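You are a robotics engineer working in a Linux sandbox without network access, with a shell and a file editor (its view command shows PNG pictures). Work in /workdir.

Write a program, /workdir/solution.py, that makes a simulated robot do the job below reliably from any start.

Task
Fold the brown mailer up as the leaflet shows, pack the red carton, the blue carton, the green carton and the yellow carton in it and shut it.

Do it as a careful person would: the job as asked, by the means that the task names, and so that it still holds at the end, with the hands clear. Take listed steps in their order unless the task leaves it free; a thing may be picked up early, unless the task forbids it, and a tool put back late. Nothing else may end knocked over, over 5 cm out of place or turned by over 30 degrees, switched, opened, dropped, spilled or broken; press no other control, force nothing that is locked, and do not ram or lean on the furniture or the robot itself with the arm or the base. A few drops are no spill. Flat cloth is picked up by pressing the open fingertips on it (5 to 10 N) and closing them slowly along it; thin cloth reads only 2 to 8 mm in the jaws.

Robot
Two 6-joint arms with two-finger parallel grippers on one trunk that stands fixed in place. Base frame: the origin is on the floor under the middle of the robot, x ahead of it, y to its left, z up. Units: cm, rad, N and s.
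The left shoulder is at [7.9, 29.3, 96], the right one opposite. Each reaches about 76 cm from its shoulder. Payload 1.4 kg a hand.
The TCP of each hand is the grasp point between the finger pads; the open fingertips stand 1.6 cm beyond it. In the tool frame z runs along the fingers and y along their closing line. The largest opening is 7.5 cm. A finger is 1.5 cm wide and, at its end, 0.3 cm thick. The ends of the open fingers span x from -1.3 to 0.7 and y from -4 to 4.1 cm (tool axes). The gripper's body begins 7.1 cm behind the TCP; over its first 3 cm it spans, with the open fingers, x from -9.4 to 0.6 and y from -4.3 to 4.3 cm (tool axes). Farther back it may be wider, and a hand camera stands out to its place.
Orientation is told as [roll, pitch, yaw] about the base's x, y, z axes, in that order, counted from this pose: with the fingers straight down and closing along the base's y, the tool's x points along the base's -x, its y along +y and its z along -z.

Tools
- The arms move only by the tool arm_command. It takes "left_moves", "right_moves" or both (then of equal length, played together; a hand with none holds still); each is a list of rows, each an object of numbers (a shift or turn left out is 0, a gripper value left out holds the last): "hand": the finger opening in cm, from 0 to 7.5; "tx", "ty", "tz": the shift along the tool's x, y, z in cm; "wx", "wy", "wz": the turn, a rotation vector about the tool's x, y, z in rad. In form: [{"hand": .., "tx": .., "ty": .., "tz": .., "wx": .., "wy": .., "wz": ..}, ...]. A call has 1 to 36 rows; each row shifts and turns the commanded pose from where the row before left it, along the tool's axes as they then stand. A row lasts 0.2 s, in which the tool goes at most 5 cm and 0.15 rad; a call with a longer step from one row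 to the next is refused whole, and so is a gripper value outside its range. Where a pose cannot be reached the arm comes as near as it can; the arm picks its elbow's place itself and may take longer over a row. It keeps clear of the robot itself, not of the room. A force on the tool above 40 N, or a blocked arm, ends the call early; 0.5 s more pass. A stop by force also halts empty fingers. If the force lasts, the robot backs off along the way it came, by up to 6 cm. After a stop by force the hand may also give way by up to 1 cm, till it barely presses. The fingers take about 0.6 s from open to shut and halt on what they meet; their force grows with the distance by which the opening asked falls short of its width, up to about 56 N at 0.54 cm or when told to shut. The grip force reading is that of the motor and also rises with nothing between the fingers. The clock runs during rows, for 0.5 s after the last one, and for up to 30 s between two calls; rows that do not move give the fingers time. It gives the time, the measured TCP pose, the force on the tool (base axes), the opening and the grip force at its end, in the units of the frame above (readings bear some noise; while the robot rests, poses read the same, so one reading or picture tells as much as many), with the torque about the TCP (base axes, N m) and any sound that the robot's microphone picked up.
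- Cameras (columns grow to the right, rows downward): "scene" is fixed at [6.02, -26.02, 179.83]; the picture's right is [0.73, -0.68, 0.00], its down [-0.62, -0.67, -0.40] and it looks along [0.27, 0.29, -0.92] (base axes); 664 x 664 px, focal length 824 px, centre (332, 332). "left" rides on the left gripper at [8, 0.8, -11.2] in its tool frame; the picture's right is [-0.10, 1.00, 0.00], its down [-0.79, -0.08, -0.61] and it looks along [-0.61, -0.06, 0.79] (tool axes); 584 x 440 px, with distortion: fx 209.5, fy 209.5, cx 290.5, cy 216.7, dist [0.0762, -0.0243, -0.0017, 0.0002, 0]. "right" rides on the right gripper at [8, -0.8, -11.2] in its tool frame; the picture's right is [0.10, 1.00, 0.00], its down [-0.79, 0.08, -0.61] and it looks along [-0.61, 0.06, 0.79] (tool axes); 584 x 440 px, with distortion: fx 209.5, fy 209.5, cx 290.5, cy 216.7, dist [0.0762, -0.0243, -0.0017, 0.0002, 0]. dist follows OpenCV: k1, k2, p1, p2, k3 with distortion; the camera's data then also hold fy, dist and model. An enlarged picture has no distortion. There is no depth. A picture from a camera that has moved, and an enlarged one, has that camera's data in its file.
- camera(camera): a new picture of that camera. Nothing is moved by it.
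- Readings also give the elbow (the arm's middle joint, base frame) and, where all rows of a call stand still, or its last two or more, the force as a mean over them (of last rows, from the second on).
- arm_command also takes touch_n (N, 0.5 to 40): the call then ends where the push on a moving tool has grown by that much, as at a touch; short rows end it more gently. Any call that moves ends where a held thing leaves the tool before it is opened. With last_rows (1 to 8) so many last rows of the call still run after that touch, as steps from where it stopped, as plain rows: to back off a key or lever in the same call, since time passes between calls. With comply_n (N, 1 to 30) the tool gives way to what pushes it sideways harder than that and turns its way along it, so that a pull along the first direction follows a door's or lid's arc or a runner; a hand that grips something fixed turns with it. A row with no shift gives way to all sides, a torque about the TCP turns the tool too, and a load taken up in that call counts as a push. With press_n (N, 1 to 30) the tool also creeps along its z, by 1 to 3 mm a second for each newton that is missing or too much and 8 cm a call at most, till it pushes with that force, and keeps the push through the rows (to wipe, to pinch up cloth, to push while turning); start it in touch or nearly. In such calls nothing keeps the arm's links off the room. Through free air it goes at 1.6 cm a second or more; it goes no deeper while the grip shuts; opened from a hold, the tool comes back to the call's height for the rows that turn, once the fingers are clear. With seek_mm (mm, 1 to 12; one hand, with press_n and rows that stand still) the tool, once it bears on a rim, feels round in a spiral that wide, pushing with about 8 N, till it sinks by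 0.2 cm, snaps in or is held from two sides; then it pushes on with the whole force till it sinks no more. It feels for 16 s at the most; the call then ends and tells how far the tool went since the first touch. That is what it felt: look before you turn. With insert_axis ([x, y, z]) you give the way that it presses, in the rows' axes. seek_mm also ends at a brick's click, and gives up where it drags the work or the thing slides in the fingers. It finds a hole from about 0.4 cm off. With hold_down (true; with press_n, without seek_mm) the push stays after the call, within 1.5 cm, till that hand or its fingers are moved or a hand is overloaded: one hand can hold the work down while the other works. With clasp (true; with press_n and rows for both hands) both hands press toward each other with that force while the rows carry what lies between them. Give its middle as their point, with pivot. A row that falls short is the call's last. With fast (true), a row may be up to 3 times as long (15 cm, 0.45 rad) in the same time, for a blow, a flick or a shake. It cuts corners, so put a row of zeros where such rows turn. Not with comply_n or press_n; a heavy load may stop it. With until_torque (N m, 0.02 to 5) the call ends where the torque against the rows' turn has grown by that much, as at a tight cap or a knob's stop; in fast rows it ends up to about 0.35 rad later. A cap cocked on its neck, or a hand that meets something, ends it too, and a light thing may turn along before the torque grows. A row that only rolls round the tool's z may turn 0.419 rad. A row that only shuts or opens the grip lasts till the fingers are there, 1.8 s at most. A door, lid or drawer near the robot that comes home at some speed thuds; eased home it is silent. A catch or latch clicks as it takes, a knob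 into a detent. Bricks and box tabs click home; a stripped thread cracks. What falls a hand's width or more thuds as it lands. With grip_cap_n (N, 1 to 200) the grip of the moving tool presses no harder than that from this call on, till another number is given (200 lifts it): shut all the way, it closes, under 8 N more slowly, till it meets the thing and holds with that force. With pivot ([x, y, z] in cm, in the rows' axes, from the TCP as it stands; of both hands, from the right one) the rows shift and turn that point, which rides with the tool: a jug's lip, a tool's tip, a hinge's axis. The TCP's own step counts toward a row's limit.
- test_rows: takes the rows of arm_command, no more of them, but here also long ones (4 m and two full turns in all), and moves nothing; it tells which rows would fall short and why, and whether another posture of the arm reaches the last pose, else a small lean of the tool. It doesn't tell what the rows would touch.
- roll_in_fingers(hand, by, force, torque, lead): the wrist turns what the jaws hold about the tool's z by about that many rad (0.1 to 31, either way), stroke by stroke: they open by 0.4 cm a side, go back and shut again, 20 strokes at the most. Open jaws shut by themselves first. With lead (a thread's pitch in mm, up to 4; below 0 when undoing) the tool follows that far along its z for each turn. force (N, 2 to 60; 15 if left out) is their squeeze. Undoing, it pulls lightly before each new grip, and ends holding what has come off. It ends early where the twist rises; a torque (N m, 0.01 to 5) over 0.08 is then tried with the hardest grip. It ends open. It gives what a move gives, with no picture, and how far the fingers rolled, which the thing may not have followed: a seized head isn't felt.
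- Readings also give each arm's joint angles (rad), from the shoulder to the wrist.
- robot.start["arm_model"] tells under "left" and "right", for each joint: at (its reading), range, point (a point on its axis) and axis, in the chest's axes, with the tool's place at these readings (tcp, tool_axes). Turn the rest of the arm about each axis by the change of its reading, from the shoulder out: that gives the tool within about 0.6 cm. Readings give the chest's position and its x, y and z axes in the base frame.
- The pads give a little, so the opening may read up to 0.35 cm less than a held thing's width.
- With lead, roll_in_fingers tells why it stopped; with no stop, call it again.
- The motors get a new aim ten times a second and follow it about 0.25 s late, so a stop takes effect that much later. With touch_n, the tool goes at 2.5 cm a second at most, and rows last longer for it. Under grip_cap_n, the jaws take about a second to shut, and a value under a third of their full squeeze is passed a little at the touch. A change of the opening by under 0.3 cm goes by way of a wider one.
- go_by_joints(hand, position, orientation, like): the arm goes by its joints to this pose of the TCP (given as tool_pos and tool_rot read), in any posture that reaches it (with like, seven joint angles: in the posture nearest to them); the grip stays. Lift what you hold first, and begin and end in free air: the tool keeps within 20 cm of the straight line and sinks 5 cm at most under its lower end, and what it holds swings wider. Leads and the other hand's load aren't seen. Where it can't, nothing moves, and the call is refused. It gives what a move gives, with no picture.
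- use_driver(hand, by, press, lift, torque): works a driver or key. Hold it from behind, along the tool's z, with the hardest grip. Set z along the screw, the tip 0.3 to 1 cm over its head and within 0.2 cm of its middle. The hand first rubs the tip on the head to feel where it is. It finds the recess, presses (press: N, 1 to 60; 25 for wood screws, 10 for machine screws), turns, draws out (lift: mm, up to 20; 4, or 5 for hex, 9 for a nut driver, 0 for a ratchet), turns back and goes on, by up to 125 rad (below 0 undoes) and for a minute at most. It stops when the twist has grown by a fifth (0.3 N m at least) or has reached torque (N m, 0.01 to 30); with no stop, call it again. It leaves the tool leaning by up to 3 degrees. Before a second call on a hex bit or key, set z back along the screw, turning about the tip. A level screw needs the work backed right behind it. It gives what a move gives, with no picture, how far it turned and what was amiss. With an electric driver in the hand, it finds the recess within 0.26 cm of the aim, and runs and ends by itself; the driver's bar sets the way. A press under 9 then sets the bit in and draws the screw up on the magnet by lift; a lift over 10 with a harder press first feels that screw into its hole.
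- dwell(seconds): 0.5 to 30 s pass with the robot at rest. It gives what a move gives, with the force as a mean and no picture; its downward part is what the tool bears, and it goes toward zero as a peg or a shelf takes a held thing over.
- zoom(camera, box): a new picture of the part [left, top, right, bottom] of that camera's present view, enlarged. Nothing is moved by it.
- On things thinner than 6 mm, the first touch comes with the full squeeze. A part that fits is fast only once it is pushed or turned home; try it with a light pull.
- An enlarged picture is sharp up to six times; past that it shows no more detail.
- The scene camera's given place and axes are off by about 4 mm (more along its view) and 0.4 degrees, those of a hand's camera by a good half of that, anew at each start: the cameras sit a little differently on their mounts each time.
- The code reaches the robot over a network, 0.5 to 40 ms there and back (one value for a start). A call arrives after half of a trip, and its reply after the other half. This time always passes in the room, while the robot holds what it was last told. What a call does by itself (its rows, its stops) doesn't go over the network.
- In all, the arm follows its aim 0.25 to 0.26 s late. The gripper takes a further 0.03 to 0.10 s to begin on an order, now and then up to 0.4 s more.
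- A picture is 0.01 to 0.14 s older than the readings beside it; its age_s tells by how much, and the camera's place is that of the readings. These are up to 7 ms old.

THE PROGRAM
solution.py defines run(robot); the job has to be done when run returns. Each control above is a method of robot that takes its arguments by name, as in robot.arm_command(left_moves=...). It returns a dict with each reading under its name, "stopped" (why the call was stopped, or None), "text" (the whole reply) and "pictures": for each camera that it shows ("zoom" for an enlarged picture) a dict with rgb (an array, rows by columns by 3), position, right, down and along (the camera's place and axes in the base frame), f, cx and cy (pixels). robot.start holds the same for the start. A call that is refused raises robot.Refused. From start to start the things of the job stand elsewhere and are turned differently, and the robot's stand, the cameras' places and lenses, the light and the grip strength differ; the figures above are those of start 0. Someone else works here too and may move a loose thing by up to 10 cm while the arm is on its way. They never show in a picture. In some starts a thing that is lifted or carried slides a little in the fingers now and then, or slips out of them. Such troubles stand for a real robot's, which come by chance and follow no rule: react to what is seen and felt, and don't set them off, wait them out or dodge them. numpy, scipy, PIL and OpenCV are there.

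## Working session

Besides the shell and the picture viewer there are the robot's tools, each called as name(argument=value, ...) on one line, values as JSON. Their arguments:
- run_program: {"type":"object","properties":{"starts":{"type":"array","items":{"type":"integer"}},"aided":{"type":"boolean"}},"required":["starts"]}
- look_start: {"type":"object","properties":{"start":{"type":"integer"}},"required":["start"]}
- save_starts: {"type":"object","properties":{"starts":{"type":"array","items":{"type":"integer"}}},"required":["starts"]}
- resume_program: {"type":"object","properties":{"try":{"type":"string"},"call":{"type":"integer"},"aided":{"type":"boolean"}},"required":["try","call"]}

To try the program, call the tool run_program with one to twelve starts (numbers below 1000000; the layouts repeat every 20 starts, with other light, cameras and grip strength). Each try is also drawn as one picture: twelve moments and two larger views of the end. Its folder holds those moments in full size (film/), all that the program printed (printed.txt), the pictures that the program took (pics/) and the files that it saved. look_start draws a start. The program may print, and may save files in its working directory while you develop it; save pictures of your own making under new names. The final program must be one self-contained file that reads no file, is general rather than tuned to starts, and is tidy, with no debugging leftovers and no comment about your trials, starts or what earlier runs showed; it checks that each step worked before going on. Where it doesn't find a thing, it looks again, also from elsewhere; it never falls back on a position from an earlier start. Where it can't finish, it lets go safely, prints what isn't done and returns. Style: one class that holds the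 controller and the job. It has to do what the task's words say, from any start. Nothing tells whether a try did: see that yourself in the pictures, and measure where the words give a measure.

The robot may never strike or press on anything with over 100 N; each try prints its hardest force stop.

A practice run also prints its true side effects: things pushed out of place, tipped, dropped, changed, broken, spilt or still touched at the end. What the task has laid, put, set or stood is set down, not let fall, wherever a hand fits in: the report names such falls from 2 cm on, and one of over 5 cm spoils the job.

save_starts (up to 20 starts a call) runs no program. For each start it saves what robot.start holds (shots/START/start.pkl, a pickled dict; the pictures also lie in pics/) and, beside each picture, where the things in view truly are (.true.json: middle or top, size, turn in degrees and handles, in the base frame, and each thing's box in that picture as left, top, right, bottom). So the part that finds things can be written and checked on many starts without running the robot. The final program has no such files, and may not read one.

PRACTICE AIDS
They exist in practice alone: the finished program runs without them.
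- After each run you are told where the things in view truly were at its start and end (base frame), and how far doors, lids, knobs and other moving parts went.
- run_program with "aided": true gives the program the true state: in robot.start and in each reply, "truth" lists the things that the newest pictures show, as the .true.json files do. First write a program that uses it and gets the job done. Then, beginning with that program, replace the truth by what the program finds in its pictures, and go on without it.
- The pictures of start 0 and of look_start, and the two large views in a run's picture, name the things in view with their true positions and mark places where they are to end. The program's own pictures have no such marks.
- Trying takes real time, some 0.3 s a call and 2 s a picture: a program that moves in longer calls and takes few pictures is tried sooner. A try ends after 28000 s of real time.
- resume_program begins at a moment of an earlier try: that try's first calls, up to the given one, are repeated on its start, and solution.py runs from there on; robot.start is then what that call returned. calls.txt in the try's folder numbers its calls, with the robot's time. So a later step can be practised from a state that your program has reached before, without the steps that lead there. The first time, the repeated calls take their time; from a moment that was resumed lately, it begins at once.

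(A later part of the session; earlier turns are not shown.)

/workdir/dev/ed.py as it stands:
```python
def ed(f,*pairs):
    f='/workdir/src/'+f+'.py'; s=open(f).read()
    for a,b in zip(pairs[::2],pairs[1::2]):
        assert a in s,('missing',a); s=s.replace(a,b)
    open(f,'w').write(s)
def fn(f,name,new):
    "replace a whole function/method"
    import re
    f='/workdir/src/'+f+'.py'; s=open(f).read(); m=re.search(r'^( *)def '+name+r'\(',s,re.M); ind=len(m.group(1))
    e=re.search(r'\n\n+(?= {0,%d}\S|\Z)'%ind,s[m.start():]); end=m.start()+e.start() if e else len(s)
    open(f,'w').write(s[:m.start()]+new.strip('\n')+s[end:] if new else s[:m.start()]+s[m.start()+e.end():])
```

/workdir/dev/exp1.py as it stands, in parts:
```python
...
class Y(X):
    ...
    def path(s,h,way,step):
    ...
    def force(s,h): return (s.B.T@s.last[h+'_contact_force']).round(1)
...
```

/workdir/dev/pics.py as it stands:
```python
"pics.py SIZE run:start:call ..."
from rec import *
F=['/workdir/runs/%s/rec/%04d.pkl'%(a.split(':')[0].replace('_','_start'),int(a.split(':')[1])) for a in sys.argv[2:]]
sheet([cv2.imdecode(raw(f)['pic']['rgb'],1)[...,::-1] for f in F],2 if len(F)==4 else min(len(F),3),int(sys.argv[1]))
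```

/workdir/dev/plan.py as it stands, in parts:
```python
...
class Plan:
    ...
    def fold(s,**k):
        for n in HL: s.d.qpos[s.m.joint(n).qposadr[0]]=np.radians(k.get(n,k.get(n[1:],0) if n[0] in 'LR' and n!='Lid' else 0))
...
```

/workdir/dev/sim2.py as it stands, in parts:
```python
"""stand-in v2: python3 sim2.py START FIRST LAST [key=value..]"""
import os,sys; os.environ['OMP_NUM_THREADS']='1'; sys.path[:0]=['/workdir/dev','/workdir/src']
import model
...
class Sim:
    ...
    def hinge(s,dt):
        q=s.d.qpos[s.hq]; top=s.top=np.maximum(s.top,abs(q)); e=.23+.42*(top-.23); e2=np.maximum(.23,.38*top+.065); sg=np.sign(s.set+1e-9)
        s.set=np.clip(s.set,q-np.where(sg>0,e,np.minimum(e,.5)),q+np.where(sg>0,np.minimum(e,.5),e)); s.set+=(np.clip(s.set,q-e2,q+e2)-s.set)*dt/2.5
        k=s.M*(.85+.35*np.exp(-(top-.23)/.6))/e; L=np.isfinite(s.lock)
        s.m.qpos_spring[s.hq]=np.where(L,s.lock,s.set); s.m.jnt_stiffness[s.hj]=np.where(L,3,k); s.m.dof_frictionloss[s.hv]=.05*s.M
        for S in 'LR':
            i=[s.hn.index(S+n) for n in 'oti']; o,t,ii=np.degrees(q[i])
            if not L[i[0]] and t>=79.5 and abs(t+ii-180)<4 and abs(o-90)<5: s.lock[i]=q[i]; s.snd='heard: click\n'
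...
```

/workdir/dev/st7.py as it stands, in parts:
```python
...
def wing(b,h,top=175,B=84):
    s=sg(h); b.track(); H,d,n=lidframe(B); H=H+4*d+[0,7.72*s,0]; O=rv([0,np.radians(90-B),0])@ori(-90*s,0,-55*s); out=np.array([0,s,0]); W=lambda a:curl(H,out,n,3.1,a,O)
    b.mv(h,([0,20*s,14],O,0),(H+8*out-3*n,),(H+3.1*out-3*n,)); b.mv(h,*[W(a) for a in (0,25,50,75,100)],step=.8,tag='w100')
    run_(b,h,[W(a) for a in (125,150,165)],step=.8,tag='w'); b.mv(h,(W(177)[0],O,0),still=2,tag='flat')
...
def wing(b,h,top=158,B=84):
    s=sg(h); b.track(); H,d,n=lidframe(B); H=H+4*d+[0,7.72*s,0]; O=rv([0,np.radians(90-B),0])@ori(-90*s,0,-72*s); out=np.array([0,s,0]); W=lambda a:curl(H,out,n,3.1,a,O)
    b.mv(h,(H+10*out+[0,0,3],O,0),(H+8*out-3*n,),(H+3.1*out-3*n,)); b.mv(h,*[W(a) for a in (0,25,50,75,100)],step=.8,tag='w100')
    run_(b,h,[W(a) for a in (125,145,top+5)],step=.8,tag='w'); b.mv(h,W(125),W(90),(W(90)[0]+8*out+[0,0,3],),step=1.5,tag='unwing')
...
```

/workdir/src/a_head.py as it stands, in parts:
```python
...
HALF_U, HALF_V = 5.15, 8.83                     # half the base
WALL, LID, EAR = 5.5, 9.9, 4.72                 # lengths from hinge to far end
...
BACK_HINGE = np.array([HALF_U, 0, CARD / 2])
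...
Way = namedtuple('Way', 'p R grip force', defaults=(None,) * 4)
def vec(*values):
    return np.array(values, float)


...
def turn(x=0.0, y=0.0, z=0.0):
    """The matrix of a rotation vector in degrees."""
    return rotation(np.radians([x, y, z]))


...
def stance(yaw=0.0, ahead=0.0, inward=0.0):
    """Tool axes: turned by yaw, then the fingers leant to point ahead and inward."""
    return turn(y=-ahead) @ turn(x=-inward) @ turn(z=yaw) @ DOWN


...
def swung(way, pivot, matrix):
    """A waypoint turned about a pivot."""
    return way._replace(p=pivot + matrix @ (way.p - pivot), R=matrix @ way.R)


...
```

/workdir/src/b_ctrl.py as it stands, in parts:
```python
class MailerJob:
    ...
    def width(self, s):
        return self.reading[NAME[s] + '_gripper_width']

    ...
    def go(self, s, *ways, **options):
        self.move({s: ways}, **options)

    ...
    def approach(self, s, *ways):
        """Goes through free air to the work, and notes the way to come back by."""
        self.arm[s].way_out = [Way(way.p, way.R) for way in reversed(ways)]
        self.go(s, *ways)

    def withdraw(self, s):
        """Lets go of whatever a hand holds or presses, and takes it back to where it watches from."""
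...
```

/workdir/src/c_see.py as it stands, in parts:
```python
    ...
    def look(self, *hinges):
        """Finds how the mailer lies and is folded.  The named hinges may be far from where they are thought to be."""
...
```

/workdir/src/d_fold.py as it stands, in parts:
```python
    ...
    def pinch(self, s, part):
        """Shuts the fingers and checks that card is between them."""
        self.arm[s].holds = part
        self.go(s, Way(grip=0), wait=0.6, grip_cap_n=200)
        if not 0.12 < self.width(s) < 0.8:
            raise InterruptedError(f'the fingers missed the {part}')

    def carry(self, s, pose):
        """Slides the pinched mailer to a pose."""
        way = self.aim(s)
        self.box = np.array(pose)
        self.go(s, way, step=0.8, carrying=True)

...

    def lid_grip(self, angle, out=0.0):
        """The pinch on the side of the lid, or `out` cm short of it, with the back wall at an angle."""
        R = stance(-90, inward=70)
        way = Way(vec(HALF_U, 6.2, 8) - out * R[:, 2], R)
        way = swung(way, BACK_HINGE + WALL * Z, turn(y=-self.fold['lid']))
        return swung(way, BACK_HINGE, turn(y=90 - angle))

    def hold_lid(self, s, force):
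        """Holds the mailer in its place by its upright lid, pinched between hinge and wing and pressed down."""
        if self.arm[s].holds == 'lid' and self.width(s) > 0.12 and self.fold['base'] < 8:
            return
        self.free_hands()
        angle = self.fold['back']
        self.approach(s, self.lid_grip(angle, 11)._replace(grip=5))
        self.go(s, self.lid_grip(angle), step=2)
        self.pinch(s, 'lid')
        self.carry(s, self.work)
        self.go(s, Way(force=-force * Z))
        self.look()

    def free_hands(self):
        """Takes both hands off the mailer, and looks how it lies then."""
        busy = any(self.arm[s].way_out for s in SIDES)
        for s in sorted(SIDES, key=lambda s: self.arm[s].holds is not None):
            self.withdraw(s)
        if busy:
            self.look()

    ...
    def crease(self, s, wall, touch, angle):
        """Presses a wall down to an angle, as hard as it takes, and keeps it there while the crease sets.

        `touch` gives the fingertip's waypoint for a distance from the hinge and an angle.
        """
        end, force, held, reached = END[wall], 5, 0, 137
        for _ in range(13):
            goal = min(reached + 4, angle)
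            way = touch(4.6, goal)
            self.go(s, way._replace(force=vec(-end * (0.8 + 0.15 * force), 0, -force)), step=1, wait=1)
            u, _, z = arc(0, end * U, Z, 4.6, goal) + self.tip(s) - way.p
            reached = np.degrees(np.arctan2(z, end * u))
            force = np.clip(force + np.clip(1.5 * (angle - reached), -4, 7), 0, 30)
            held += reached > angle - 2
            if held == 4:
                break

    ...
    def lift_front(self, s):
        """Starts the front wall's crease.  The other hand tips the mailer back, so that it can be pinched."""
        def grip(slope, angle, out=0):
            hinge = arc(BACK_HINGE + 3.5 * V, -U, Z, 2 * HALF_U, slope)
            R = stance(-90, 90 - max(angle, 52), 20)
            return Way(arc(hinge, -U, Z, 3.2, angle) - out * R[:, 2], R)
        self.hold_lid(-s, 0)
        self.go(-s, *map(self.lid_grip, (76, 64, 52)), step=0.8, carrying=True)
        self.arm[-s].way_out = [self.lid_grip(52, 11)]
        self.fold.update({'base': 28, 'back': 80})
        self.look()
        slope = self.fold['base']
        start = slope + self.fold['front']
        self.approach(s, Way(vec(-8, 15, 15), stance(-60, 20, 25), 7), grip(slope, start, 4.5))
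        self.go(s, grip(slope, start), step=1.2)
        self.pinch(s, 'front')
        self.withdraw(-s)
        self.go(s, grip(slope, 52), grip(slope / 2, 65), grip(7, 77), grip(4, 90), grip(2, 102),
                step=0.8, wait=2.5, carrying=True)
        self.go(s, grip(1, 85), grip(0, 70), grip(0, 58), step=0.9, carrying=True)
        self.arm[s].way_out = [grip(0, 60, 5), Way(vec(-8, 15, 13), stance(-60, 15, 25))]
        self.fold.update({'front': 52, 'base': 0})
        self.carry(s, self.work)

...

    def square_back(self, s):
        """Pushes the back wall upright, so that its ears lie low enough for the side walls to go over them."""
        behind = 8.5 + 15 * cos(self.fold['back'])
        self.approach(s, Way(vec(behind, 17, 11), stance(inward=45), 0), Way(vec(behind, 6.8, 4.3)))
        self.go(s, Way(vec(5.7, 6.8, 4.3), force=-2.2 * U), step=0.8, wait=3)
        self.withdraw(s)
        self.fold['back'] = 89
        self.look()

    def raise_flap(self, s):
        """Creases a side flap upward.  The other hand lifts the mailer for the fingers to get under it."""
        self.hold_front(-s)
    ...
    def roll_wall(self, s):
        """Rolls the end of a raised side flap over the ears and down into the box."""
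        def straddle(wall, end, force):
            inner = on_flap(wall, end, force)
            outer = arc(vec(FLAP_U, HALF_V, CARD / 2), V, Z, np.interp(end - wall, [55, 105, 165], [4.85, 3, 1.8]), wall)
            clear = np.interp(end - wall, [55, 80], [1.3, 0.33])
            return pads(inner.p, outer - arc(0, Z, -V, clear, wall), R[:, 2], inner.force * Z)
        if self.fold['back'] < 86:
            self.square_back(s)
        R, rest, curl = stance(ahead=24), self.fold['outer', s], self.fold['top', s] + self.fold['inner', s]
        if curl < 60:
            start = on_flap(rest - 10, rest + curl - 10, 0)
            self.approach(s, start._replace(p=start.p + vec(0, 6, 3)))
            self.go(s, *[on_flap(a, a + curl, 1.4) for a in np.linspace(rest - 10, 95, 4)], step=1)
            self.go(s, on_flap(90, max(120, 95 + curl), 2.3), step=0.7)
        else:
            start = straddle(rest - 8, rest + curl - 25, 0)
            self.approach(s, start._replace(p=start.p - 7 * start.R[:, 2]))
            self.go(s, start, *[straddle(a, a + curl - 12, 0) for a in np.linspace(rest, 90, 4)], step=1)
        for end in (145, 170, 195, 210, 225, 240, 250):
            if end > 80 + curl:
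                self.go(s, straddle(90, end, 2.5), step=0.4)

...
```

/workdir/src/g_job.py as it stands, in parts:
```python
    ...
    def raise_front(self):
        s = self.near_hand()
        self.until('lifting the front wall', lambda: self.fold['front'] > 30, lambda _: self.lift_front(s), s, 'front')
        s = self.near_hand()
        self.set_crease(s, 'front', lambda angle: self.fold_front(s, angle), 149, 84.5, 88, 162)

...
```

```bash
cd /workdir && awk '/MARK 5/{p=1} p' runs/071_start10/log.txt | cut -c1-170 | head -90
```

```text
== MARK 5 call 269 t 399.2 box 37.5,4.3,1.0/0 F=86 B=76 Lid=6 Lfe=82 Lbe=76 Rfe=79 Rbe=81
-- raising the right wall
270 401 approach r @-2.4,24.0,6.0 e-0.3,0.2,-0.0 F-0,-0,0 w0.01  box 37.5,4.3,1.0/0
271 403 raise_flap l @-5.7,2.8,6.9 e0.1,0.0,-0.1 F-1,-1,-4 w0.21  box 37.1,4.3,1.0/15 F=72
272 405 raise_flap r @-2.4,19.0,0.7 e-0.4,0.0,-0.1 F3,1,-2 w0.01  box 36.9,4.4,1.0/15
273 407 raise_flap l @-5.7,2.5,3.6 e-0.4,0.1,0.0 F-0,3,22 w0.21  box 37.0,4.5,1.0/0 F=88 Ro=8 Rt=4 Ri=4
274 414 raise_flap r @-2.4,7.8,9.8 e0.0,-0.3,0.3 F-2,3,1 w0.01  box 37.0,4.4,1.0/0 Rfe=90 Rbe=90 Ro=90 Rt=10 Ri=8
275 416 raise_flap r @-2.4,16.5,6.1 e0.2,0.2,-0.0 F-1,-1,1 w0.01  box 37.0,4.4,1.0/0 Rfe=84 Rbe=81 Ro=47 Rt=1 Ri=1
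276 418 withdraw r @-2.4,22.0,10.0 e0.4,0.1,0.0 F0,-2,-3 w0.01  box 37.0,4.4,1.0/0
277 419 withdraw r @-0.1,24.0,14.0 e0.7,-0.2,0.0 F-3,0,0 w7.51  box 37.0,4.4,1.0/0
  look 278 37.1,4.5,0.4 [Ro=48] | err 0.1,0.1,-0.6
-- locking the right wall
280 423 approach r @12.3,6.8,4.3 e-0.3,0.1,0.1 F-7,1,1 w0.01  box 37.0,4.4,1.0/0
281 428 square_back r @5.7,6.8,4.3 e-0.3,-0.1,-0.1 F6,0,-1 w0.01  box 37.0,4.4,1.0/3 F=91 B=93 Rfe=86 Rbe=88 Ro=44
282 429 withdraw r @5.7,6.8,4.3 e-0.2,-0.1,-0.2 F3,-0,-2 w0.01  box 37.0,4.4,1.0/2
283 430 withdraw r @12.3,6.8,4.3 e0.2,-0.0,0.0 F-6,1,1 w0.01  box 37.0,4.4,1.0/0 F=88 B=90 Rfe=83 Rbe=85
284 433 withdraw r @-0.2,24.0,14.0 e-0.0,0.0,-0.1 F5,-0,-0 w7.53  box 37.0,4.4,1.0/0
  look 285 37.1,4.4,0.3 | err 0.1,-0.0,-0.7
287 435 approach r @-2.4,23.0,8.4 e-0.7,0.2,-0.2 F2,0,-1 w0.01  box 37.0,4.4,1.0/0
288 439 roll_wall r @-2.4,8.3,9.8 e0.0,-0.4,0.3 F-2,2,1 w0.01  box 37.0,4.4,1.0/0 Rfe=90 Rbe=90 Ro=90 Rt=8 Ri=7
289 440 roll_wall r @-2.4,7.0,9.5 e0.1,-0.1,0.3 F-2,4,1 w0.01  box 37.0,4.4,1.0/0 Rt=16 Ri=13
290 442 roll_wall r @-2.4,7.9,6.7 e-0.4,0.1,-0.1 F0,-0,5 w5.67  box 37.0,4.4,1.0/0 Rt=46
291 444 roll_wall r @-2.4,7.0,5.4 e-0.4,0.2,-0.2 F-3,2,3 w5.18  box 37.0,4.4,1.0/0 Rt=73
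292 445 roll_wall r @-2.4,6.9,4.1 e-0.3,0.1,-0.0 F-3,2,2 w5.18  box 37.0,4.4,1.0/0 Rt=94 Ri=10
293 446 roll_wall r @-2.4,7.0,3.5 e-0.1,-0.1,0.1 F-2,2,3 w4.44  box 37.0,4.4,1.0/0 Ro=88 Rt=99 Ri=19
294 448 roll_wall r @-2.4,7.3,3.0 e0.0,-0.1,0.1 F-3,2,4 w3.85  box 37.0,4.4,1.0/0 Ri=32
295 449 roll_wall r @-2.4,7.6,2.5 e0.0,-0.1,0.1 F-0,1,4 w3.09  box 37.0,4.4,1.0/0 Ri=47
296 451 roll_wall r @-2.4,7.9,2.2 e0.0,-0.1,0.2 F-2,1,3 w2.51  box 37.0,4.4,1.0/0 Ri=57
297 453 seat_tab r @-2.4,8.5,2.5 e0.0,-0.6,0.0 F-3,6,-3 w1.95  box 37.0,4.4,1.0/1 Rt=94 Ri=67
298 454 seat_tab r @-2.4,8.5,2.9 e0.0,-0.1,-0.0 F1,1,-5 w0.82  box 37.0,4.4,1.0/1 Ro=90 Rt=69 Ri=111
299 457 seat_tab r @-2.4,8.5,2.9 e0.1,-0.2,0.1 F0,-0,-3 w1.30  box 37.0,4.4,1.0/1 Rt=72 Ri=101
300 459 seat_tab r @-2.4,8.5,2.0 e0.1,-0.1,0.5 F-3,-0,17 w1.39  box 37.0,4.4,1.0/0 Ri=99
301 461 seat_tab r @-2.4,8.5,2.0 e0.2,-0.1,0.3 F-2,2,23 w1.39  box 37.0,4.4,1.0/0
302 462 seat_tab r @-2.4,8.5,2.0 e-0.0,0.0,0.0 F-1,0,24 w1.44  box 37.0,4.4,1.0/0
303 464 seat_tab r @-2.4,8.5,2.0 e-0.2,-0.0,-0.7 F2,-1,8 w0.91  box 37.0,4.3,1.0/0 Ri=110
304 467 seat_tab r @-2.4,8.5,2.0 e-0.1,0.0,-0.3 F-0,1,-2 w1.40  box 37.0,4.3,0.0/0 Ri=108
305 469 seat_tab r @-2.4,8.5,2.0 e-0.1,0.0,-0.2 F0,-0,0 w0.89  box 37.0,4.3,0.0/0
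306 471 seat_tab r @-2.4,8.5,2.0 e-0.1,0.1,-0.2 F3,-2,6 w0.88  box 37.0,4.3,0.0/0
307 472 seat_tab r @-2.4,8.5,2.0 e-0.1,-0.0,-0.3 F1,0,7 w0.88  box 37.0,4.2,0.0/0
308 473 seat_tab r @-2.4,8.5,2.0 e-0.1,0.1,-0.3 F2,-1,10 w0.88  box 37.0,4.2,0.0/0
309 476 seat_tab r @-2.4,8.5,2.0 e-0.0,-0.0,-0.2 F-1,2,-1 w1.33  box 37.0,4.2,0.0/0 Rt=75 Ri=104
310 478 seat_tab r @-2.4,8.5,2.0 e-0.1,0.0,-0.2 F2,-0,0 w0.93  box 37.0,4.2,0.0/0
  !!  heard: click
311 480 seat_tab r @-2.4,8.5,2.0 e-0.1,0.2,-0.2 F3,-2,17 w0.93  box 37.0,4.2,0.0/0 Rt=80 Ri=100
312 481 seat_tab r @-2.4,8.5,2.0 e-0.0,0.0,-0.2 F-1,-0,-0 w0.93  box 37.0,4.2,0.0/0
313 483 seat_tab r @-2.4,8.5,2.0 e0.0,0.1,-0.1 F1,-1,-3 w3.02  box 37.0,4.2,0.0/0
314 485 withdraw r @-4.6,8.2,10.0 e0.1,-0.1,-0.0 F1,-0,-3 w3.02  box 37.0,4.2,0.0/0
315 487 withdraw r @-0.1,24.0,14.0 e0.1,0.2,0.1 F-4,0,0 w7.51  box 37.0,4.2,1.0/0
  look 316 37.1,4.2,-0.0 [Ro=90] [Rt=80] [Ri=99] | err 0.1,-0.0,-1.0
-- raising the left wall
318 489 withdraw l @-5.3,2.6,3.6 e-0.3,-0.0,-0.0 F-3,1,1 w0.21  box 37.1,4.2,1.0/0
319 490 withdraw l @-5.3,2.6,3.6 e-0.2,-0.0,-0.0 F-0,-0,1 w3.95  box 37.1,4.2,1.0/0
320 492 withdraw l @-5.3,2.5,7.6 e0.1,-0.2,0.1 F-1,0,-2 w3.95  box 37.1,4.2,1.0/0
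321 495 withdraw l @-0.0,24.0,14.0 e0.0,-0.0,-0.0 F-3,-1,0 w7.46  box 37.1,4.2,1.0/0
  look 322 37.0,4.3,0.1 | err -0.1,0.1,-0.9
325 500 approach r @-5.2,2.5,7.6 e-0.5,0.3,-0.1 F-3,2,0 w4.01  box 37.1,4.2,1.0/0
326 501 hold_front r @-5.2,2.5,3.6 e-0.3,0.3,-0.0 F-0,-0,1 w4.01  box 37.1,4.2,1.0/0
327 502 pinch r @-5.2,2.5,3.6 e-0.1,0.2,0.1 F-0,-1,6 w0.26  box 37.1,4.2,1.0/0
328 503 carry r @-5.2,2.5,3.6 e-0.0,0.2,0.1 F-2,1,3 w0.26  box 37.2,4.1,0.0/0
329 504 hold_front r @-5.2,2.5,3.6 e0.0,0.2,0.0 F-2,1,17 w0.26  box 37.2,4.1,0.0/0
  look 330 37.1,4.4,0.0 | err -0.1,0.3,0.0
332 506 approach l @-2.4,24.0,6.0 e-0.4,0.1,-0.0 F0,-1,1 w0.00  box 37.2,4.1,0.0/0
333 508 raise_flap r @-5.2,3.0,6.9 e-0.1,0.2,-0.1 F3,-2,-2 w0.26  box 37.2,3.9,1.0/2
334 510 raise_flap l @-2.4,19.0,0.7 e-0.3,-0.0,0.0 F3,1,-3 w0.00  box 37.1,3.7,1.0/2
335 512 raise_flap r @-5.2,2.7,3.6 e-0.2,0.3,0.0 F-4,5,18 w0.26  box 37.1,3.8,1.0/0 Lo=7 Lt=4 Li=3
336 519 raise_flap l @-2.4,7.8,9.8 e-0.1,-0.3,0.2 F-1,2,1 w0.00  box 37.1,3.9,1.0/1 Lfe=90 Lo=90 Lt=9 Li=6
337 521 raise_flap l @-2.4,16.5,6.1 e0.2,0.1,-0.0 F-2,-1,1 w0.00  box 37.1,3.9,1.0/1 Lfe=84 Lo=46 Lt=2 Li=1
338 522 withdraw l @-2.4,22.0,10.0 e0.3,0.0,-0.1 F2,0,-3 w0.00  box 37.1,3.9,1.0/1 B=86
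339 524 withdraw l @0.0,24.0,14.0 e0.5,-0.3,-0.0 F-3,-0,1 w7.47  box 37.1,3.9,1.0/1
  look 340 37.0,4.1,0.1 [Lo=48] | err -0.1,0.2,-0.9
-- locking the left wall
342 528 approach l @9.7,6.8,4.3 e-0.5,-0.2,0.2 F-0,1,2 w0.01  box 37.1,3.9,1.0/1 Lbe=82
343 532 square_back l @5.7,6.8,4.3 e0.0,-0.1,-0.1 F5,1,-0 w0.01  box 37.1,3.9,1.0/1 B=91 Lbe=87 Lo=44
344 533 withdraw l @5.7,6.8,4.3 e0.1,-0.2,-0.1 F-2,0,-1 w0.01  box 37.1,3.9,1.0/1
345 534 withdraw l @9.7,6.8,4.3 e0.2,-0.1,0.0 F-5,-0,2 w0.01  box 37.1,3.9,1.0/1
346 536 withdraw l @0.0,24.0,14.0 e-0.0,-0.5,0.1 F3,1,-0 w7.45  box 37.1,3.9,1.0/1
  look 347 37.0,4.1,0.1 | err -0.1,0.2,-0.9
349 538 approach l @-2.4,22.9,8.6 e-0.8,-0.1,-0.1 F0,-0,0 w0.00  box 37.1,3.9,1.0/1
350 543 roll_wall l @-2.4,8.2,9.8 e0.9,3.3,-1.1 F-5,22,8 w0.00  box 37.6,3.3,-2.0/0 Lo=60 Lt=11 Li=11
locking the left wall: something is in the way of the hand
351 544 withdraw l @-2.4,8.2,9.8 e0.9,3.4,-1.1 F-2,16,5 w0.00  box 37.6,3.3,-2.0/0
freeing the left hand: something is in the way of the hand
352 545 withdraw l @-3.3,9.1,14.4 e-0.1,2.0,-1.2 F-0,0,-2 w0.00  box 37.3,3.5,0.0/5 F=91 Lt=2 Li=1
353 547 withdraw l @0.0,24.0,14.0 e0.5,-0.1,-0.1 F-2,-1,1 w7.50  box 37.3,3.6,0.0/4 Lfe=87
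354 548 withdraw r @-5.1,2.3,3.6 e-0.0,0.3,-0.0 F-3,2,3 w0.25  box 37.4,3.7,0.0/4
355 550 withdraw r @-5.1,2.3,3.6 e0.0,0.4,0.0 F0,0,1 w3.97  box 37.2,3.7,0.0/0
356 551 withdraw r @-5.2,2.5,7.6 e0.3,-0.0,0.1 F0,-1,-3 w3.97  box 37.2,3.7,0.0/0
357 554 withdraw r @-0.0,24.0,14.0 e0.2,0.2,0.0 F-4,-1,0 w7.50  box 37.2,3.7,0.0/0 Lo=46
  look 358 37.2,3.8,-0.5 [Lo=46] [Lt=3] [Li=1] | err -0.0,0.1,-0.5
361 564 approach r @-5.0,2.5,7.6 e-0.3,0.1,0.2 F0,0,2 w3.97  box 37.2,3.7,0.0/0
```

```bash
cd /workdir && awk '/^361 /{p=1} p' runs/071_start10/log.txt | grep -E "roll_wall|look|locking|freeing|!!" | cut -c1-170 | head -30; cd dev; python3 pics.py 520 071_10:347 071_10:348 071_10:358 071_10:359 071_10:360
```

```text
  WIDE look 366 6
  look 366 37.6,3.8,-0.4 | err -0.0,-0.2,-0.4
373 580 roll_wall l @-2.4,8.1,9.8 e0.9,3.7,-1.2 F-1,22,4 w0.00  box 37.9,3.3,-2.0/1 F=88 Lo=62 Lt=9 Li=9
locking the left wall: something is in the way of the hand
freeing the left hand: something is in the way of the hand
  look 381 37.4,3.7,-0.8 [Lo=46] [Lt=3] [Li=0] | err -0.0,0.0,-0.8
  WIDE look 389 6
  look 389 37.6,3.8,-0.4 | err 0.0,-0.3,-0.4
396 622 roll_wall l @-2.4,8.2,9.8 e0.9,3.5,-1.2 F-1,22,6 w0.02  box 38.0,3.3,-2.0/1 F=88 Lo=61 Lt=10 Li=10
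locking the left wall: something is in the way of the hand
freeing the left hand: something is in the way of the hand
  look 404 37.4,3.7,-0.7 [Lo=46] [Lt=3] [Li=1] | err -0.0,0.1,-0.7
  WIDE look 412 6
  look 412 37.6,3.9,-0.3 | err 0.0,-0.2,-1.3
419 659 roll_wall l @-2.4,8.2,9.8 e1.0,3.5,-1.2 F-2,22,7 w0.01  box 38.0,3.3,-2.0/1 Lo=61 Lt=10 Li=10
locking the left wall: something is in the way of the hand
freeing the left hand: something is in the way of the hand
  !! stopped in row 3 (right hand): the force on the tool passed its limit at 40 N ; the commanded pose is now the measured one
freeing the left hand: stopped in row 3 (right hand): the force on the tool passed its limit at 40 N (the readings are from after the stop); the commanded pose is now the
  look 430 37.4,3.6,-0.8 [Lo=46] [Lt=3] [Li=1] | err 0.0,0.0,-0.8
  look 438 37.6,4.0,-0.3 | err -0.1,-0.1,-0.3
441 692 roll_wall l @-2.4,8.0,9.8 e1.1,3.4,-1.1 F-1,21,5 w0.01  box 38.1,3.1,-3.0/0 Lo=60 Lt=11 Li=11
locking the left wall: something is in the way of the hand
freeing the left hand: something is in the way of the hand
  look 449 37.5,3.6,-1.2 [Lo=45] [Lt=4] [Li=1] | err -0.0,-0.0,-0.2 Lfe-5 Lt+2
  look 457 37.7,3.7,-0.7 | err 0.0,-0.2,-0.7
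460 725 roll_wall l @-2.4,7.7,9.8 e1.1,3.8,-1.2 F-2,22,6 w0.01  box 38.1,3.0,-3.0/0 F=87 Lo=61 Lt=10 Li=10
locking the left wall: something is in the way of the hand
freeing the left hand: something is in the way of the hand
freeing the left hand: something is in the way of the hand
```

View /tmp/m.png

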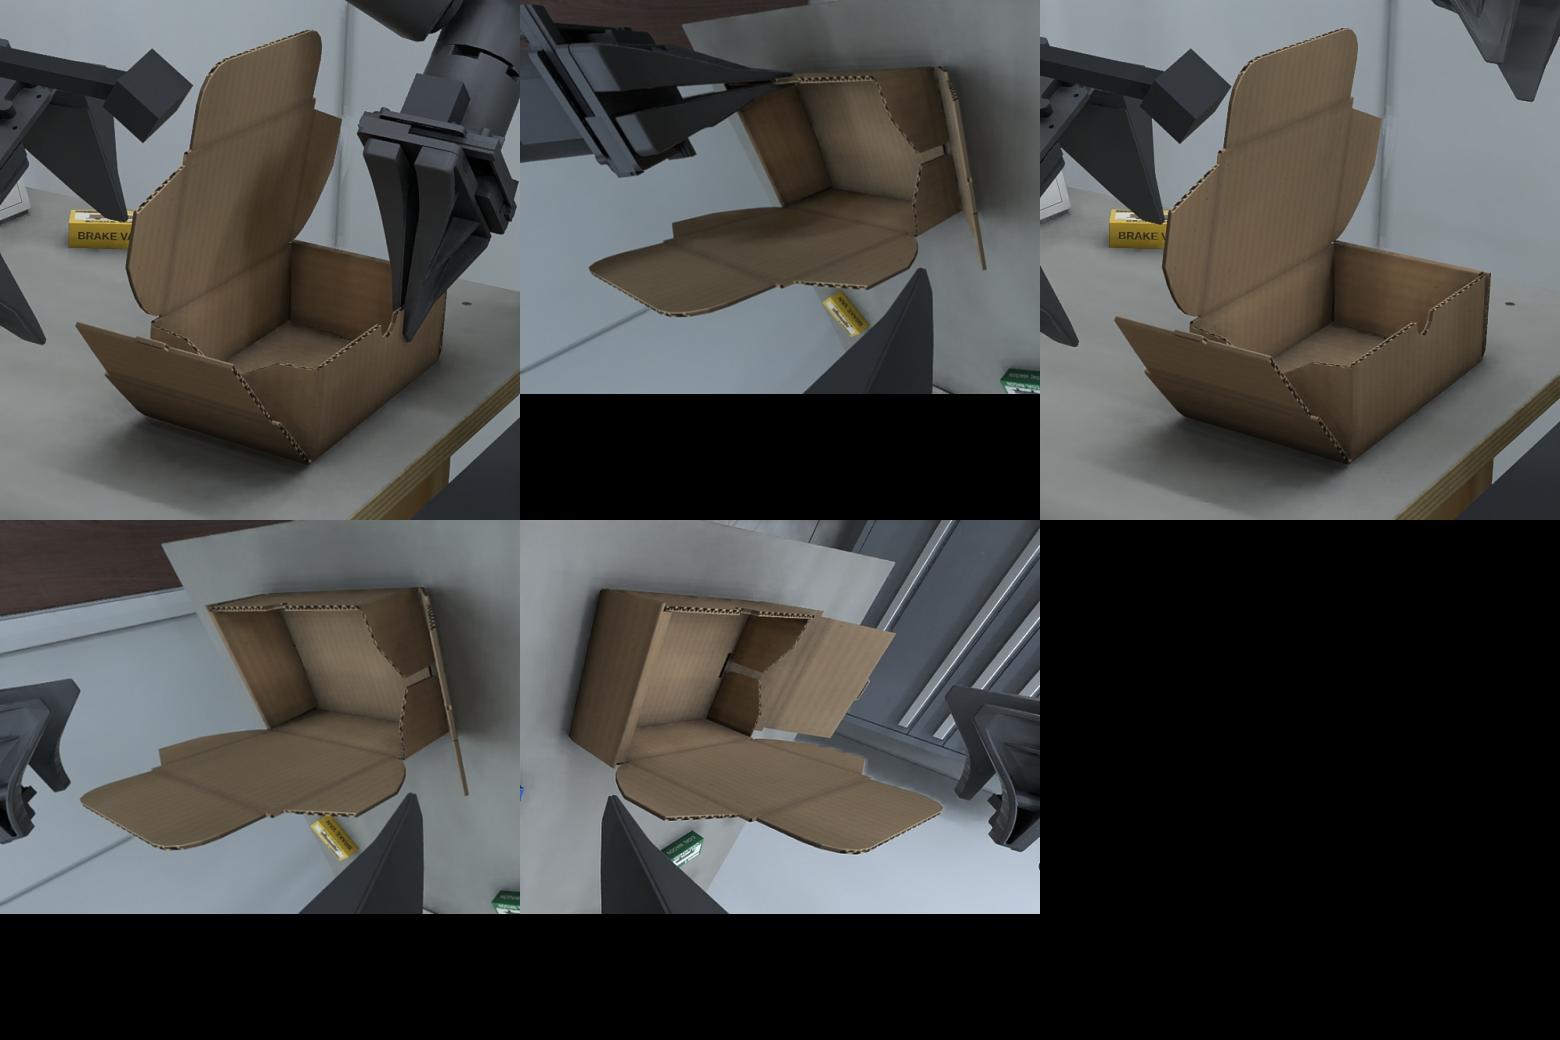

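```bash
cd /workdir && for n in 10 0 7; do echo "# $n"; grep -E " crease |\[F=|\[B=" runs/071_start$n/log.txt | sed -E 's/ w0\.[0-9]+//; s/box [^ ]+//' | cut -c1-110; done; python3 dev/sum.py 071
```

```text
# 10
  look 87 41.6,9.3,-24.9 [B=-0] [Rbe=14] | err 0.0,0.0,0.1
  look 109 36.9,4.2,-0.5 [B=29] [Rbe=32] | err 0.0,0.2,-0.5
121 161 crease l @2.3,-3.0,3.2 e-2.1,0.2,0.8 F-2,-0,12   B=144 Rbe=-17
122 163 crease l @1.8,-3.0,2.5 e-2.1,0.1,0.8 F-1,1,16   B=150 Lid=19 Rbe=-30
123 165 crease l @1.8,-3.0,2.5 e-2.1,0.1,0.7 F-0,-1,11   Lid=17 Rbe=-40
124 167 crease l @1.8,-3.0,2.5 e-2.1,0.1,0.7 F-5,2,8   B=152 Rbe=-43
125 169 crease l @1.8,-3.0,2.5 e-1.7,0.1,0.8 F-0,-1,6   Lid=11
  look 129 36.8,4.1,-0.6 [B=89] | err -0.1,0.1,-0.6
  look 159 36.8,4.4,0.8 [F=49] | err -0.1,0.2,-0.2
170 240 crease l @-1.9,-3.5,3.4 e-0.4,0.1,0.1 F-4,2,7   F=138 Lfe=-4 Rfe=-4
171 242 crease l @-2.0,-3.5,3.4 e-0.3,-0.0,-0.0 F-1,-2,9   F=141 Lfe=-8 Rfe=-8
172 244 crease l @-1.9,-3.5,3.3 e-0.1,-0.1,-0.1 F-4,-2,15   F=145 Lfe=-17 Rfe=-17
173 246 crease l @-1.7,-3.5,3.0 e-0.2,-0.1,-0.2 F-4,-2,23   F=150 Lfe=-28 Rfe=-28
174 248 crease l @-1.5,-3.5,2.8 e-0.3,0.1,-0.3 F-6,-4,23   F=153 Lfe=-41 Rfe=-41
175 250 crease l @-1.5,-3.5,2.8 e-0.1,-0.1,-0.4 F-3,-3,15   F=157 Lfe=-58 Rfe=-58
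176 252 crease l @-1.5,-3.5,2.8 e0.0,-0.1,-0.5 F-1,-5,9   F=160 Lfe=-68 Rfe=-68
177 254 crease l @-1.5,-3.5,2.8 e0.1,-0.1,-0.5 F0,-4,7  
  look 181 36.9,4.5,0.6 [F=96] | err -0.1,0.3,-0.4
# 0
  look 145 23.4,1.6,-21.1 [B=-0] [Lbe=16] | err -0.0,-0.0,-0.1
  look 162 30.2,1.0,-13.3 [B=14] [Lbe=30] | err -0.0,0.1,-0.3
  look 183 31.4,1.0,-15.7 [B=29] [Lbe=31] | err -0.1,0.1,0.3 Lbe-2
195 255 crease r @2.3,-3.0,3.2 e-1.8,0.1,0.8 F-1,-0,11   B=144 Lbe=-16
196 256 crease r @1.9,-3.0,2.6 e-2.0,0.0,0.7 F1,-0,17   B=150 Lid=17 Lbe=-30
197 258 crease r @1.8,-3.0,2.5 e-2.0,0.1,0.6 F0,-0,12   B=152 Lid=15 Lbe=-41
198 260 crease r @1.8,-3.0,2.5 e-1.8,0.1,0.5 F-1,1,8   Lbe=-46
199 262 crease r @1.8,-3.0,2.5 e-1.9,0.1,0.5 F-3,4,6   Lid=12
  look 203 31.4,1.0,-15.7 [B=91] | err -0.1,0.1,0.3 Lbe-12
  look 233 36.3,0.8,-0.4 [F=50] | err -0.1,0.1,0.6
244 333 crease r @-1.9,-3.5,3.4 e-0.1,-0.0,0.0 F-5,2,7   F=139 Lfe=-5 Rfe=-5
245 334 crease r @-1.8,-3.5,3.2 e0.0,-0.1,-0.1 F-3,1,13   F=144 Lfe=-14 Rfe=-14
246 336 crease r @-1.5,-3.5,2.8 e0.1,-0.0,-0.0 F-5,1,21   F=149 Lfe=-26 Rfe=-26
247 338 crease r @-1.5,-3.5,2.8 e0.1,-0.0,-0.1 F-4,-2,17   Lfe=-32 Rfe=-32
248 340 crease r @-1.5,-3.5,2.8 e0.1,-0.1,-0.1 F-3,-1,12   Lfe=-36 Rfe=-36
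249 342 crease r @-1.5,-3.5,2.8 e0.1,-0.1,-0.1 F-1,-2,9   F=151
  look 253 36.4,0.8,-0.1 [F=90] | err -0.1,0.1,-0.1
# 7
  look 106 33.9,-9.4,-13.0 [B=-0] [Lbe=15] | err -0.0,0.0,-0.0 Lbe-2
  look 124 31.9,-1.7,-0.1 [B=29] [Lbe=31] | err -0.0,-0.1,-0.1
136 178 crease r @2.3,-3.0,3.2 e-1.4,0.2,0.7 F-1,1,11   B=144 Lbe=-16
137 180 crease r @1.9,-3.0,2.7 e-1.4,0.1,0.6 F1,-0,16   B=149 Lid=9 Lbe=-30
138 181 crease r @1.8,-3.0,2.5 e-1.5,0.1,0.5 F-1,-1,15   B=153 Lbe=-42
139 183 crease r @1.8,-3.0,2.5 e-1.4,0.2,0.4 F-0,-0,9   Lid=6 Lbe=-52
140 185 crease r @1.8,-3.0,2.5 e-1.4,0.2,0.3 F-2,2,7   B=155 Lbe=-54
  look 144 31.9,-1.6,-0.1 [B=90] | err -0.0,-0.0,-0.1
  look 174 37.4,-1.4,0.5 [F=51] | err -0.1,-0.0,0.5
185 256 crease l @-1.9,-3.5,3.4 e0.0,-0.1,0.1 F-5,2,8   F=139 Lfe=-6 Rfe=-6
186 258 crease l @-1.8,-3.5,3.2 e0.1,-0.1,0.0 F-4,0,13   F=144 Lfe=-14 Rfe=-14
187 260 crease l @-1.6,-3.5,2.9 e0.2,-0.1,-0.0 F-4,-1,21   F=149 Lfe=-27 Rfe=-27
188 261 crease l @-1.5,-3.5,2.8 e0.2,-0.1,-0.1 F-4,-1,19   F=151 Lfe=-35 Rfe=-35
189 263 crease l @-1.5,-3.5,2.8 e0.3,-0.1,-0.2 F-3,1,15   Lfe=-42 Rfe=-42
190 265 crease l @-1.5,-3.5,2.8 e0.3,-0.1,-0.1 F-4,1,8   Lfe=-44 Rfe=-44
  look 194 37.5,-1.4,0.5 [F=91] | err -0.1,-0.0,0.5
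## 0 |1@76 |2@134 Lbe16 B14 Lbe30 B29 Lbe31 B91 <GUARD 203 Lbe -25>-25(-13)> |3@204 F50 F90 |4@254 Lbe80 Lfe82 Rbe84 Rfe84 |5@341 Ro47 Ro90 Lo48 Lo90 |6@433 END box 36.5,0.6,0.0/0 Lid=5
## 7 |1@80 |2@95 Lbe15 B29 Lbe31 B90 |3@145 F51 F91 |4@195 Lbe80 Lfe80 Rbe80 Rfe84 |5@282 Ro47 Ro90 Lo47 Lo90 |6@363 END box 37.0,-1.5,-1.0/0
## 10 |1@74 |2@76 Rbe14 <W 99 6> B29 Rbe32 B89 |3@130 F49 F96 |4@182 Lbe77 Lfe80 Rbe80 Rfe80 |5@269 Ro48 Ro90 Lo48 {locking left wall: something is in way of hand} {freeing left hand: something is in way of hand} Lo46 Lt3 Li1 <W 366 6> {"} {"} Lo46 Lt3 <W 389 6> {"} {"} Lo46 Lt3 Li1 <W 412 6> {"} {"} {freeing left hand: (right hand): force on tool passed its limit at 40 N } Lo46 Lt3 Li1 {"} {"} Lo45 Lt4 Li1 {"} {"} {"} Lo45 Lt4 Li2 {FAILED RuntimeError: locking left wall did not work} END box 37.5,3.5,0.0/0 Lid=5
```

```bash
cd /workdir && cat dev/ed.py && cat > /tmp/e1.py <<'E'
import sys; sys.path.insert(0,'/workdir/dev')
from ed import *
fn('d_fold.py','lid_grip','''    def lid_grip(self, back, lid, out=0.0):
        """The pinch on the side of the lid, or `out` cm short of it, with the back wall and the lid at these angles."""
        R = stance(-90, inward=70)
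        way = swung(Way(vec(HALF_U, 6.2, 8) - out * R[:, 2], R), BACK_HINGE + WALL * Z, turn(y=-lid))
        return swung(way, BACK_HINGE, turn(y=90 - back))

    def take_lid(self, s):
        """Pinches the upright lid from the side, just above its hinge."""
        angles = self.fold['back'], self.fold['lid']
        self.approach(s, self.lid_grip(*angles, 11)._replace(grip=5))
        self.go(s, self.lid_grip(*angles), step=2)
        self.pinch(s, 'lid')
''')
fn('d_fold.py','hold_lid','''    def hold_lid(self, s, force):
        """Holds the mailer in its place by its upright lid, pressed down with some force."""
        if self.arm[s].holds == 'lid' and self.width(s) > 0.12 and self.fold['base'] < 8:
            return
        self.free_hands()
        self.take_lid(s)
        self.carry(s, self.work)
        self.go(s, Way(force=-force * Z))
        self.look()
''')
ed('d_fold.py','''        self.go(-s, *map(self.lid_grip, (76, 64, 52)), step=0.8, carrying=True)
        self.arm[-s].way_out = [self.lid_grip(52, 11)]
        self.fold.update({'base': 28, 'back': 80})
''','''        self.go(-s, *[self.lid_grip(angle, self.fold['lid']) for angle in (76, 64, 52)], step=0.8, carrying=True)
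        self.arm[-s].way_out = [self.lid_grip(52, self.fold['lid'], 11)]
        self.fold.update({'base': 20, 'back': 75})
''','''np.clip(force + np.clip(1.5 * (angle - reached), -4, 7), 0, 30)''','''np.clip(force + np.interp(angle - reached, [-3, 0, 4.5], [-9, 0, 7]), 0, 30)''',
'''        if self.fold['back'] < 86:
            self.square_back(s)
''','''        for _ in range(2):
            if not 85 < self.fold['back'] < 91.5 - 0.45 * self.fold['lid']:
                self.square_back(s)
''')
fn('d_fold.py','square_back','''    def square_back(self, s):
        """Sets the back wall upright and the lid in line with it, so that a side flap clears both ear and wing."""
        lid = self.fold['lid']
        self.take_lid(s)
        self.go(s, self.lid_grip(90, lid), self.lid_grip(90, -18 * (lid > 0)), step=0.6, wait=2, carrying=True)
        self.go(s, self.lid_grip(89, 0), step=0.6, carrying=True)
        self.arm[s].way_out = [self.lid_grip(89, 0, 11)]
        self.withdraw(s)
        self.fold.update({'back': 88, 'lid': 0})
        self.look()
''')
ed('g_job.py','149, 84.5, 88, 162','148, 84, 88, 162')
E
python3 /tmp/e1.py && python3 src/build.py TRUTH=False GUARD=True state=runs/071_start10/state_5.pkl FIRST=5 LAST=9 "SPLIT=('square_back',)"; cat src/build.py
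```

```text
def ed(f,*pairs):
    f='/workdir/src/'+f+'.py'; s=open(f).read()
    for a,b in zip(pairs[::2],pairs[1::2]):
        assert a in s,('missing',a); s=s.replace(a,b)
    open(f,'w').write(s)
def fn(f,name,new):
    "replace a whole function/method"
    import re
    f='/workdir/src/'+f+'.py'; s=open(f).read(); m=re.search(r'^( *)def '+name+r'\(',s,re.M); ind=len(m.group(1))
    e=re.search(r'\n\n+(?= {0,%d}\S|\Z)'%ind,s[m.start():]); end=m.start()+e.start() if e else len(s)
    open(f,'w').write(s[:m.start()]+new.strip('\n')+s[end:] if new else s[:m.start()]+s[m.start()+e.end():])
"""build.py [final | key=value ...]  (state=path embeds a saved state; x=file appends a file)"""
import sys,base64,pickle
def build(args):
    src=''.join(open('/workdir/src/'+f+'.py').read() for f in 'a_head a_model a_see b_ctrl c_see d_fold e_pack f_lid g_job'.split())
    if 'final' in args: return src
    src+=open('/workdir/src/z_dev.py').read()
    for a in args:
        k,v=a.split('=',1)
        src+='STATE=%r\n'%base64.b64encode(pickle.dumps(pickle.load(open(v,'rb'))['state']) if '/rec/' in v else open(v,'rb').read()).decode() if k=='state' else open(v).read() if k=='x' else a+'\n'
    return src
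if __name__=='__main__': s=build(sys.argv[1:]); compile(s,'s','exec'); open('/workdir/solution.py','w').write(s)Traceback (most recent call last):
  File "/tmp/e1.py", line 3, in <module>
    fn('d_fold.py','lid_grip','''    def lid_grip(self, back, lid, out=0.0):
    ~~^^^^^^^^^^^^^^^^^^^^^^^^^^^^^^^^^^^^^^^^^^^^^^^^^^^^^^^^^^^^^^^^^^^^^^
            """The pinch on the side of the lid, or `out` cm short of it, with the back wall and the lid at these angles."""
            ^^^^^^^^^^^^^^^^^^^^^^^^^^^^^^^^^^^^^^^^^^^^^^^^^^^^^^^^^^^^^^^^^^^^^^^^^^^^^^^^^^^^^^^^^^^^^^^^^^^^^^^^^^^^^^^^
    ...<9 lines>...
            self.pinch(s, 'lid')
            ^^^^^^^^^^^^^^^^^^^^
    ''')
    ^^^^
  File "/workdir/dev/ed.py", line 9, in fn
    f='/workdir/src/'+f+'.py'; s=open(f).read(); m=re.search(r'^( *)def '+name+r'\(',s,re.M); ind=len(m.group(1))
                                 ~~~~^^^
FileNotFoundError: [Errno 2] No such file or directory: '/workdir/src/d_fold.py.py'
```

```bash
cd /workdir && sed -i "s/\.py'/'/" /tmp/e1.py && python3 /tmp/e1.py && python3 src/build.py TRUTH=False GUARD=True state=runs/071_start10/state_5.pkl FIRST=5 LAST=9 "SPLIT=('square_back',)" && echo ok
```

```text
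ok
```

resume_program(try="071_start10", call=269, aided=true)

```text
start 10: the program ran to its end; ended at 1024 s after 381 calls; force stops 0; side effects: mailer back is still touched; picture: runs/072_start10/film.png
truly, at the start (base frame, cm): brown mailer middle [41.6, 9.3, 74.1], turned -115.0 degrees; red carton middle [54.9, 30.6, 75.0], turned 147.0 degrees; brown mailer inside top [41.9, 9.1, 74.3], turned -115.0 degrees; blue carton middle [47.2, -12.3, 75.0], turned 166.0 degrees; green carton middle [58.8, 19.8, 75.0], turned -65.0 degrees; yellow carton middle [61.2, -12.1, 75.0], turned -148.0 degrees; brown mailer left front ear middle [39.0, 22.3, 74.1], turned to -0.0 degrees (shut 90.0, open 0.0); brown mailer left inner wall middle [48.9, 25.4, 74.1], turned to -0.0 degrees (shut 90.0, open 0.0); brown mailer left wall top middle [47.7, 22.6, 74.1], turned to -0.0 degrees (shut 90.0, open 0.0); brown mailer left outer wall middle [46.4, 19.8, 74.1], turned to -0.0 degrees (shut 90.0, open 0.0)
truly, at the end (base frame, cm): brown mailer middle [37.3, 4.9, 74.1], turned -98.0 degrees; brown mailer inside top [37.7, 4.9, 74.3], turned -98.0 degrees; blue carton middle [39.9, 1.4, 75.3], turned -96.0 degrees; green carton middle [36.3, 8.7, 75.3], turned -97.0 degrees; yellow carton middle [35.2, 1.6, 75.3], turned -96.0 degrees; brown mailer back wall middle [42.3, 4.2, 76.9], turned to 91.4 degrees (shut 90.0, open 0.0); brown mailer lid middle [38.3, 4.8, 82.6], turned to 52.3 degrees (shut 90.0, open 0.0); brown mailer right back ear middle [38.9, -3.9, 76.7], turned to 89.5 degrees (shut 90.0, open 0.0); brown mailer right inner wall middle [36.1, -3.2, 77.1], turned to 98.5 degrees (shut 90.0, open 0.0); brown mailer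 right outer wall middle [36.0, -3.9, 76.9], turned to 89.6 degrees (shut 90.0, open 0.0); brown mailer right lid wing middle [36.0, -2.6, 81.0], turned to 92.7 degrees (shut 90.0, open 0.0); brown mailer right wall top middle [36.1, -3.5, 79.7], turned to 80.6 degrees (shut 90.0, open 0.0); brown mailer left back ear middle [41.3, 12.9, 76.7], turned to 89.5 degrees (shut 90.0, open 0.0); brown mailer left inner wall middle [38.4, 13.0, 77.1], turned to 98.1 degrees (shut 90.0, open 0.0); brown mailer front wall middle [32.2, 5.6, 76.9], turned to 91.4 degrees (shut 90.0, open 0.0); brown mailer left lid wing middle [38.1, 12.4, 81.0], turned to 93.5 degrees (shut 90.0, open 0.0)
truly, parts that move: brown mailer left front ear turns from 90 (shut) to 0 (open) degrees: -0 at the start, -67.8 to 145.5 on the way, 89.5 at the end; brown mailer left inner wall turns from 90 (shut) to 0 (open) degrees: -0 at the start, -0 to 110.8 on the way, 98.1 at the end; brown mailer left wall top turns from 90 (shut) to 0 (open) degrees: -0 at the start, -0 to 99.1 on the way, 81 at the end; brown mailer left outer wall turns from 90 (shut) to 0 (open) degrees: -0 at the start, -0 to 90.5 on the way, 89.6 at the end; brown mailer front wall turns from 90 (shut) to 0 (open) degrees: 0 at the start, 0 to 159.6 on the way, 91.4 at the end; brown mailer left back ear turns from 90 (shut) to 0 (open) degrees: 0 at the start, -19.8 to 136 on the way, 89.5 at the end; brown mailer back wall turns from 90 (shut) to 0 (open) degrees: -0 at the start, -0.1 to 151.8 on the way, 91.4 at the end; brown mailer left lid wing turns from 90 (shut) to 0 (open) degrees: 0 at the start, 0 to 163.6 on the way, 93.5 at the end
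```

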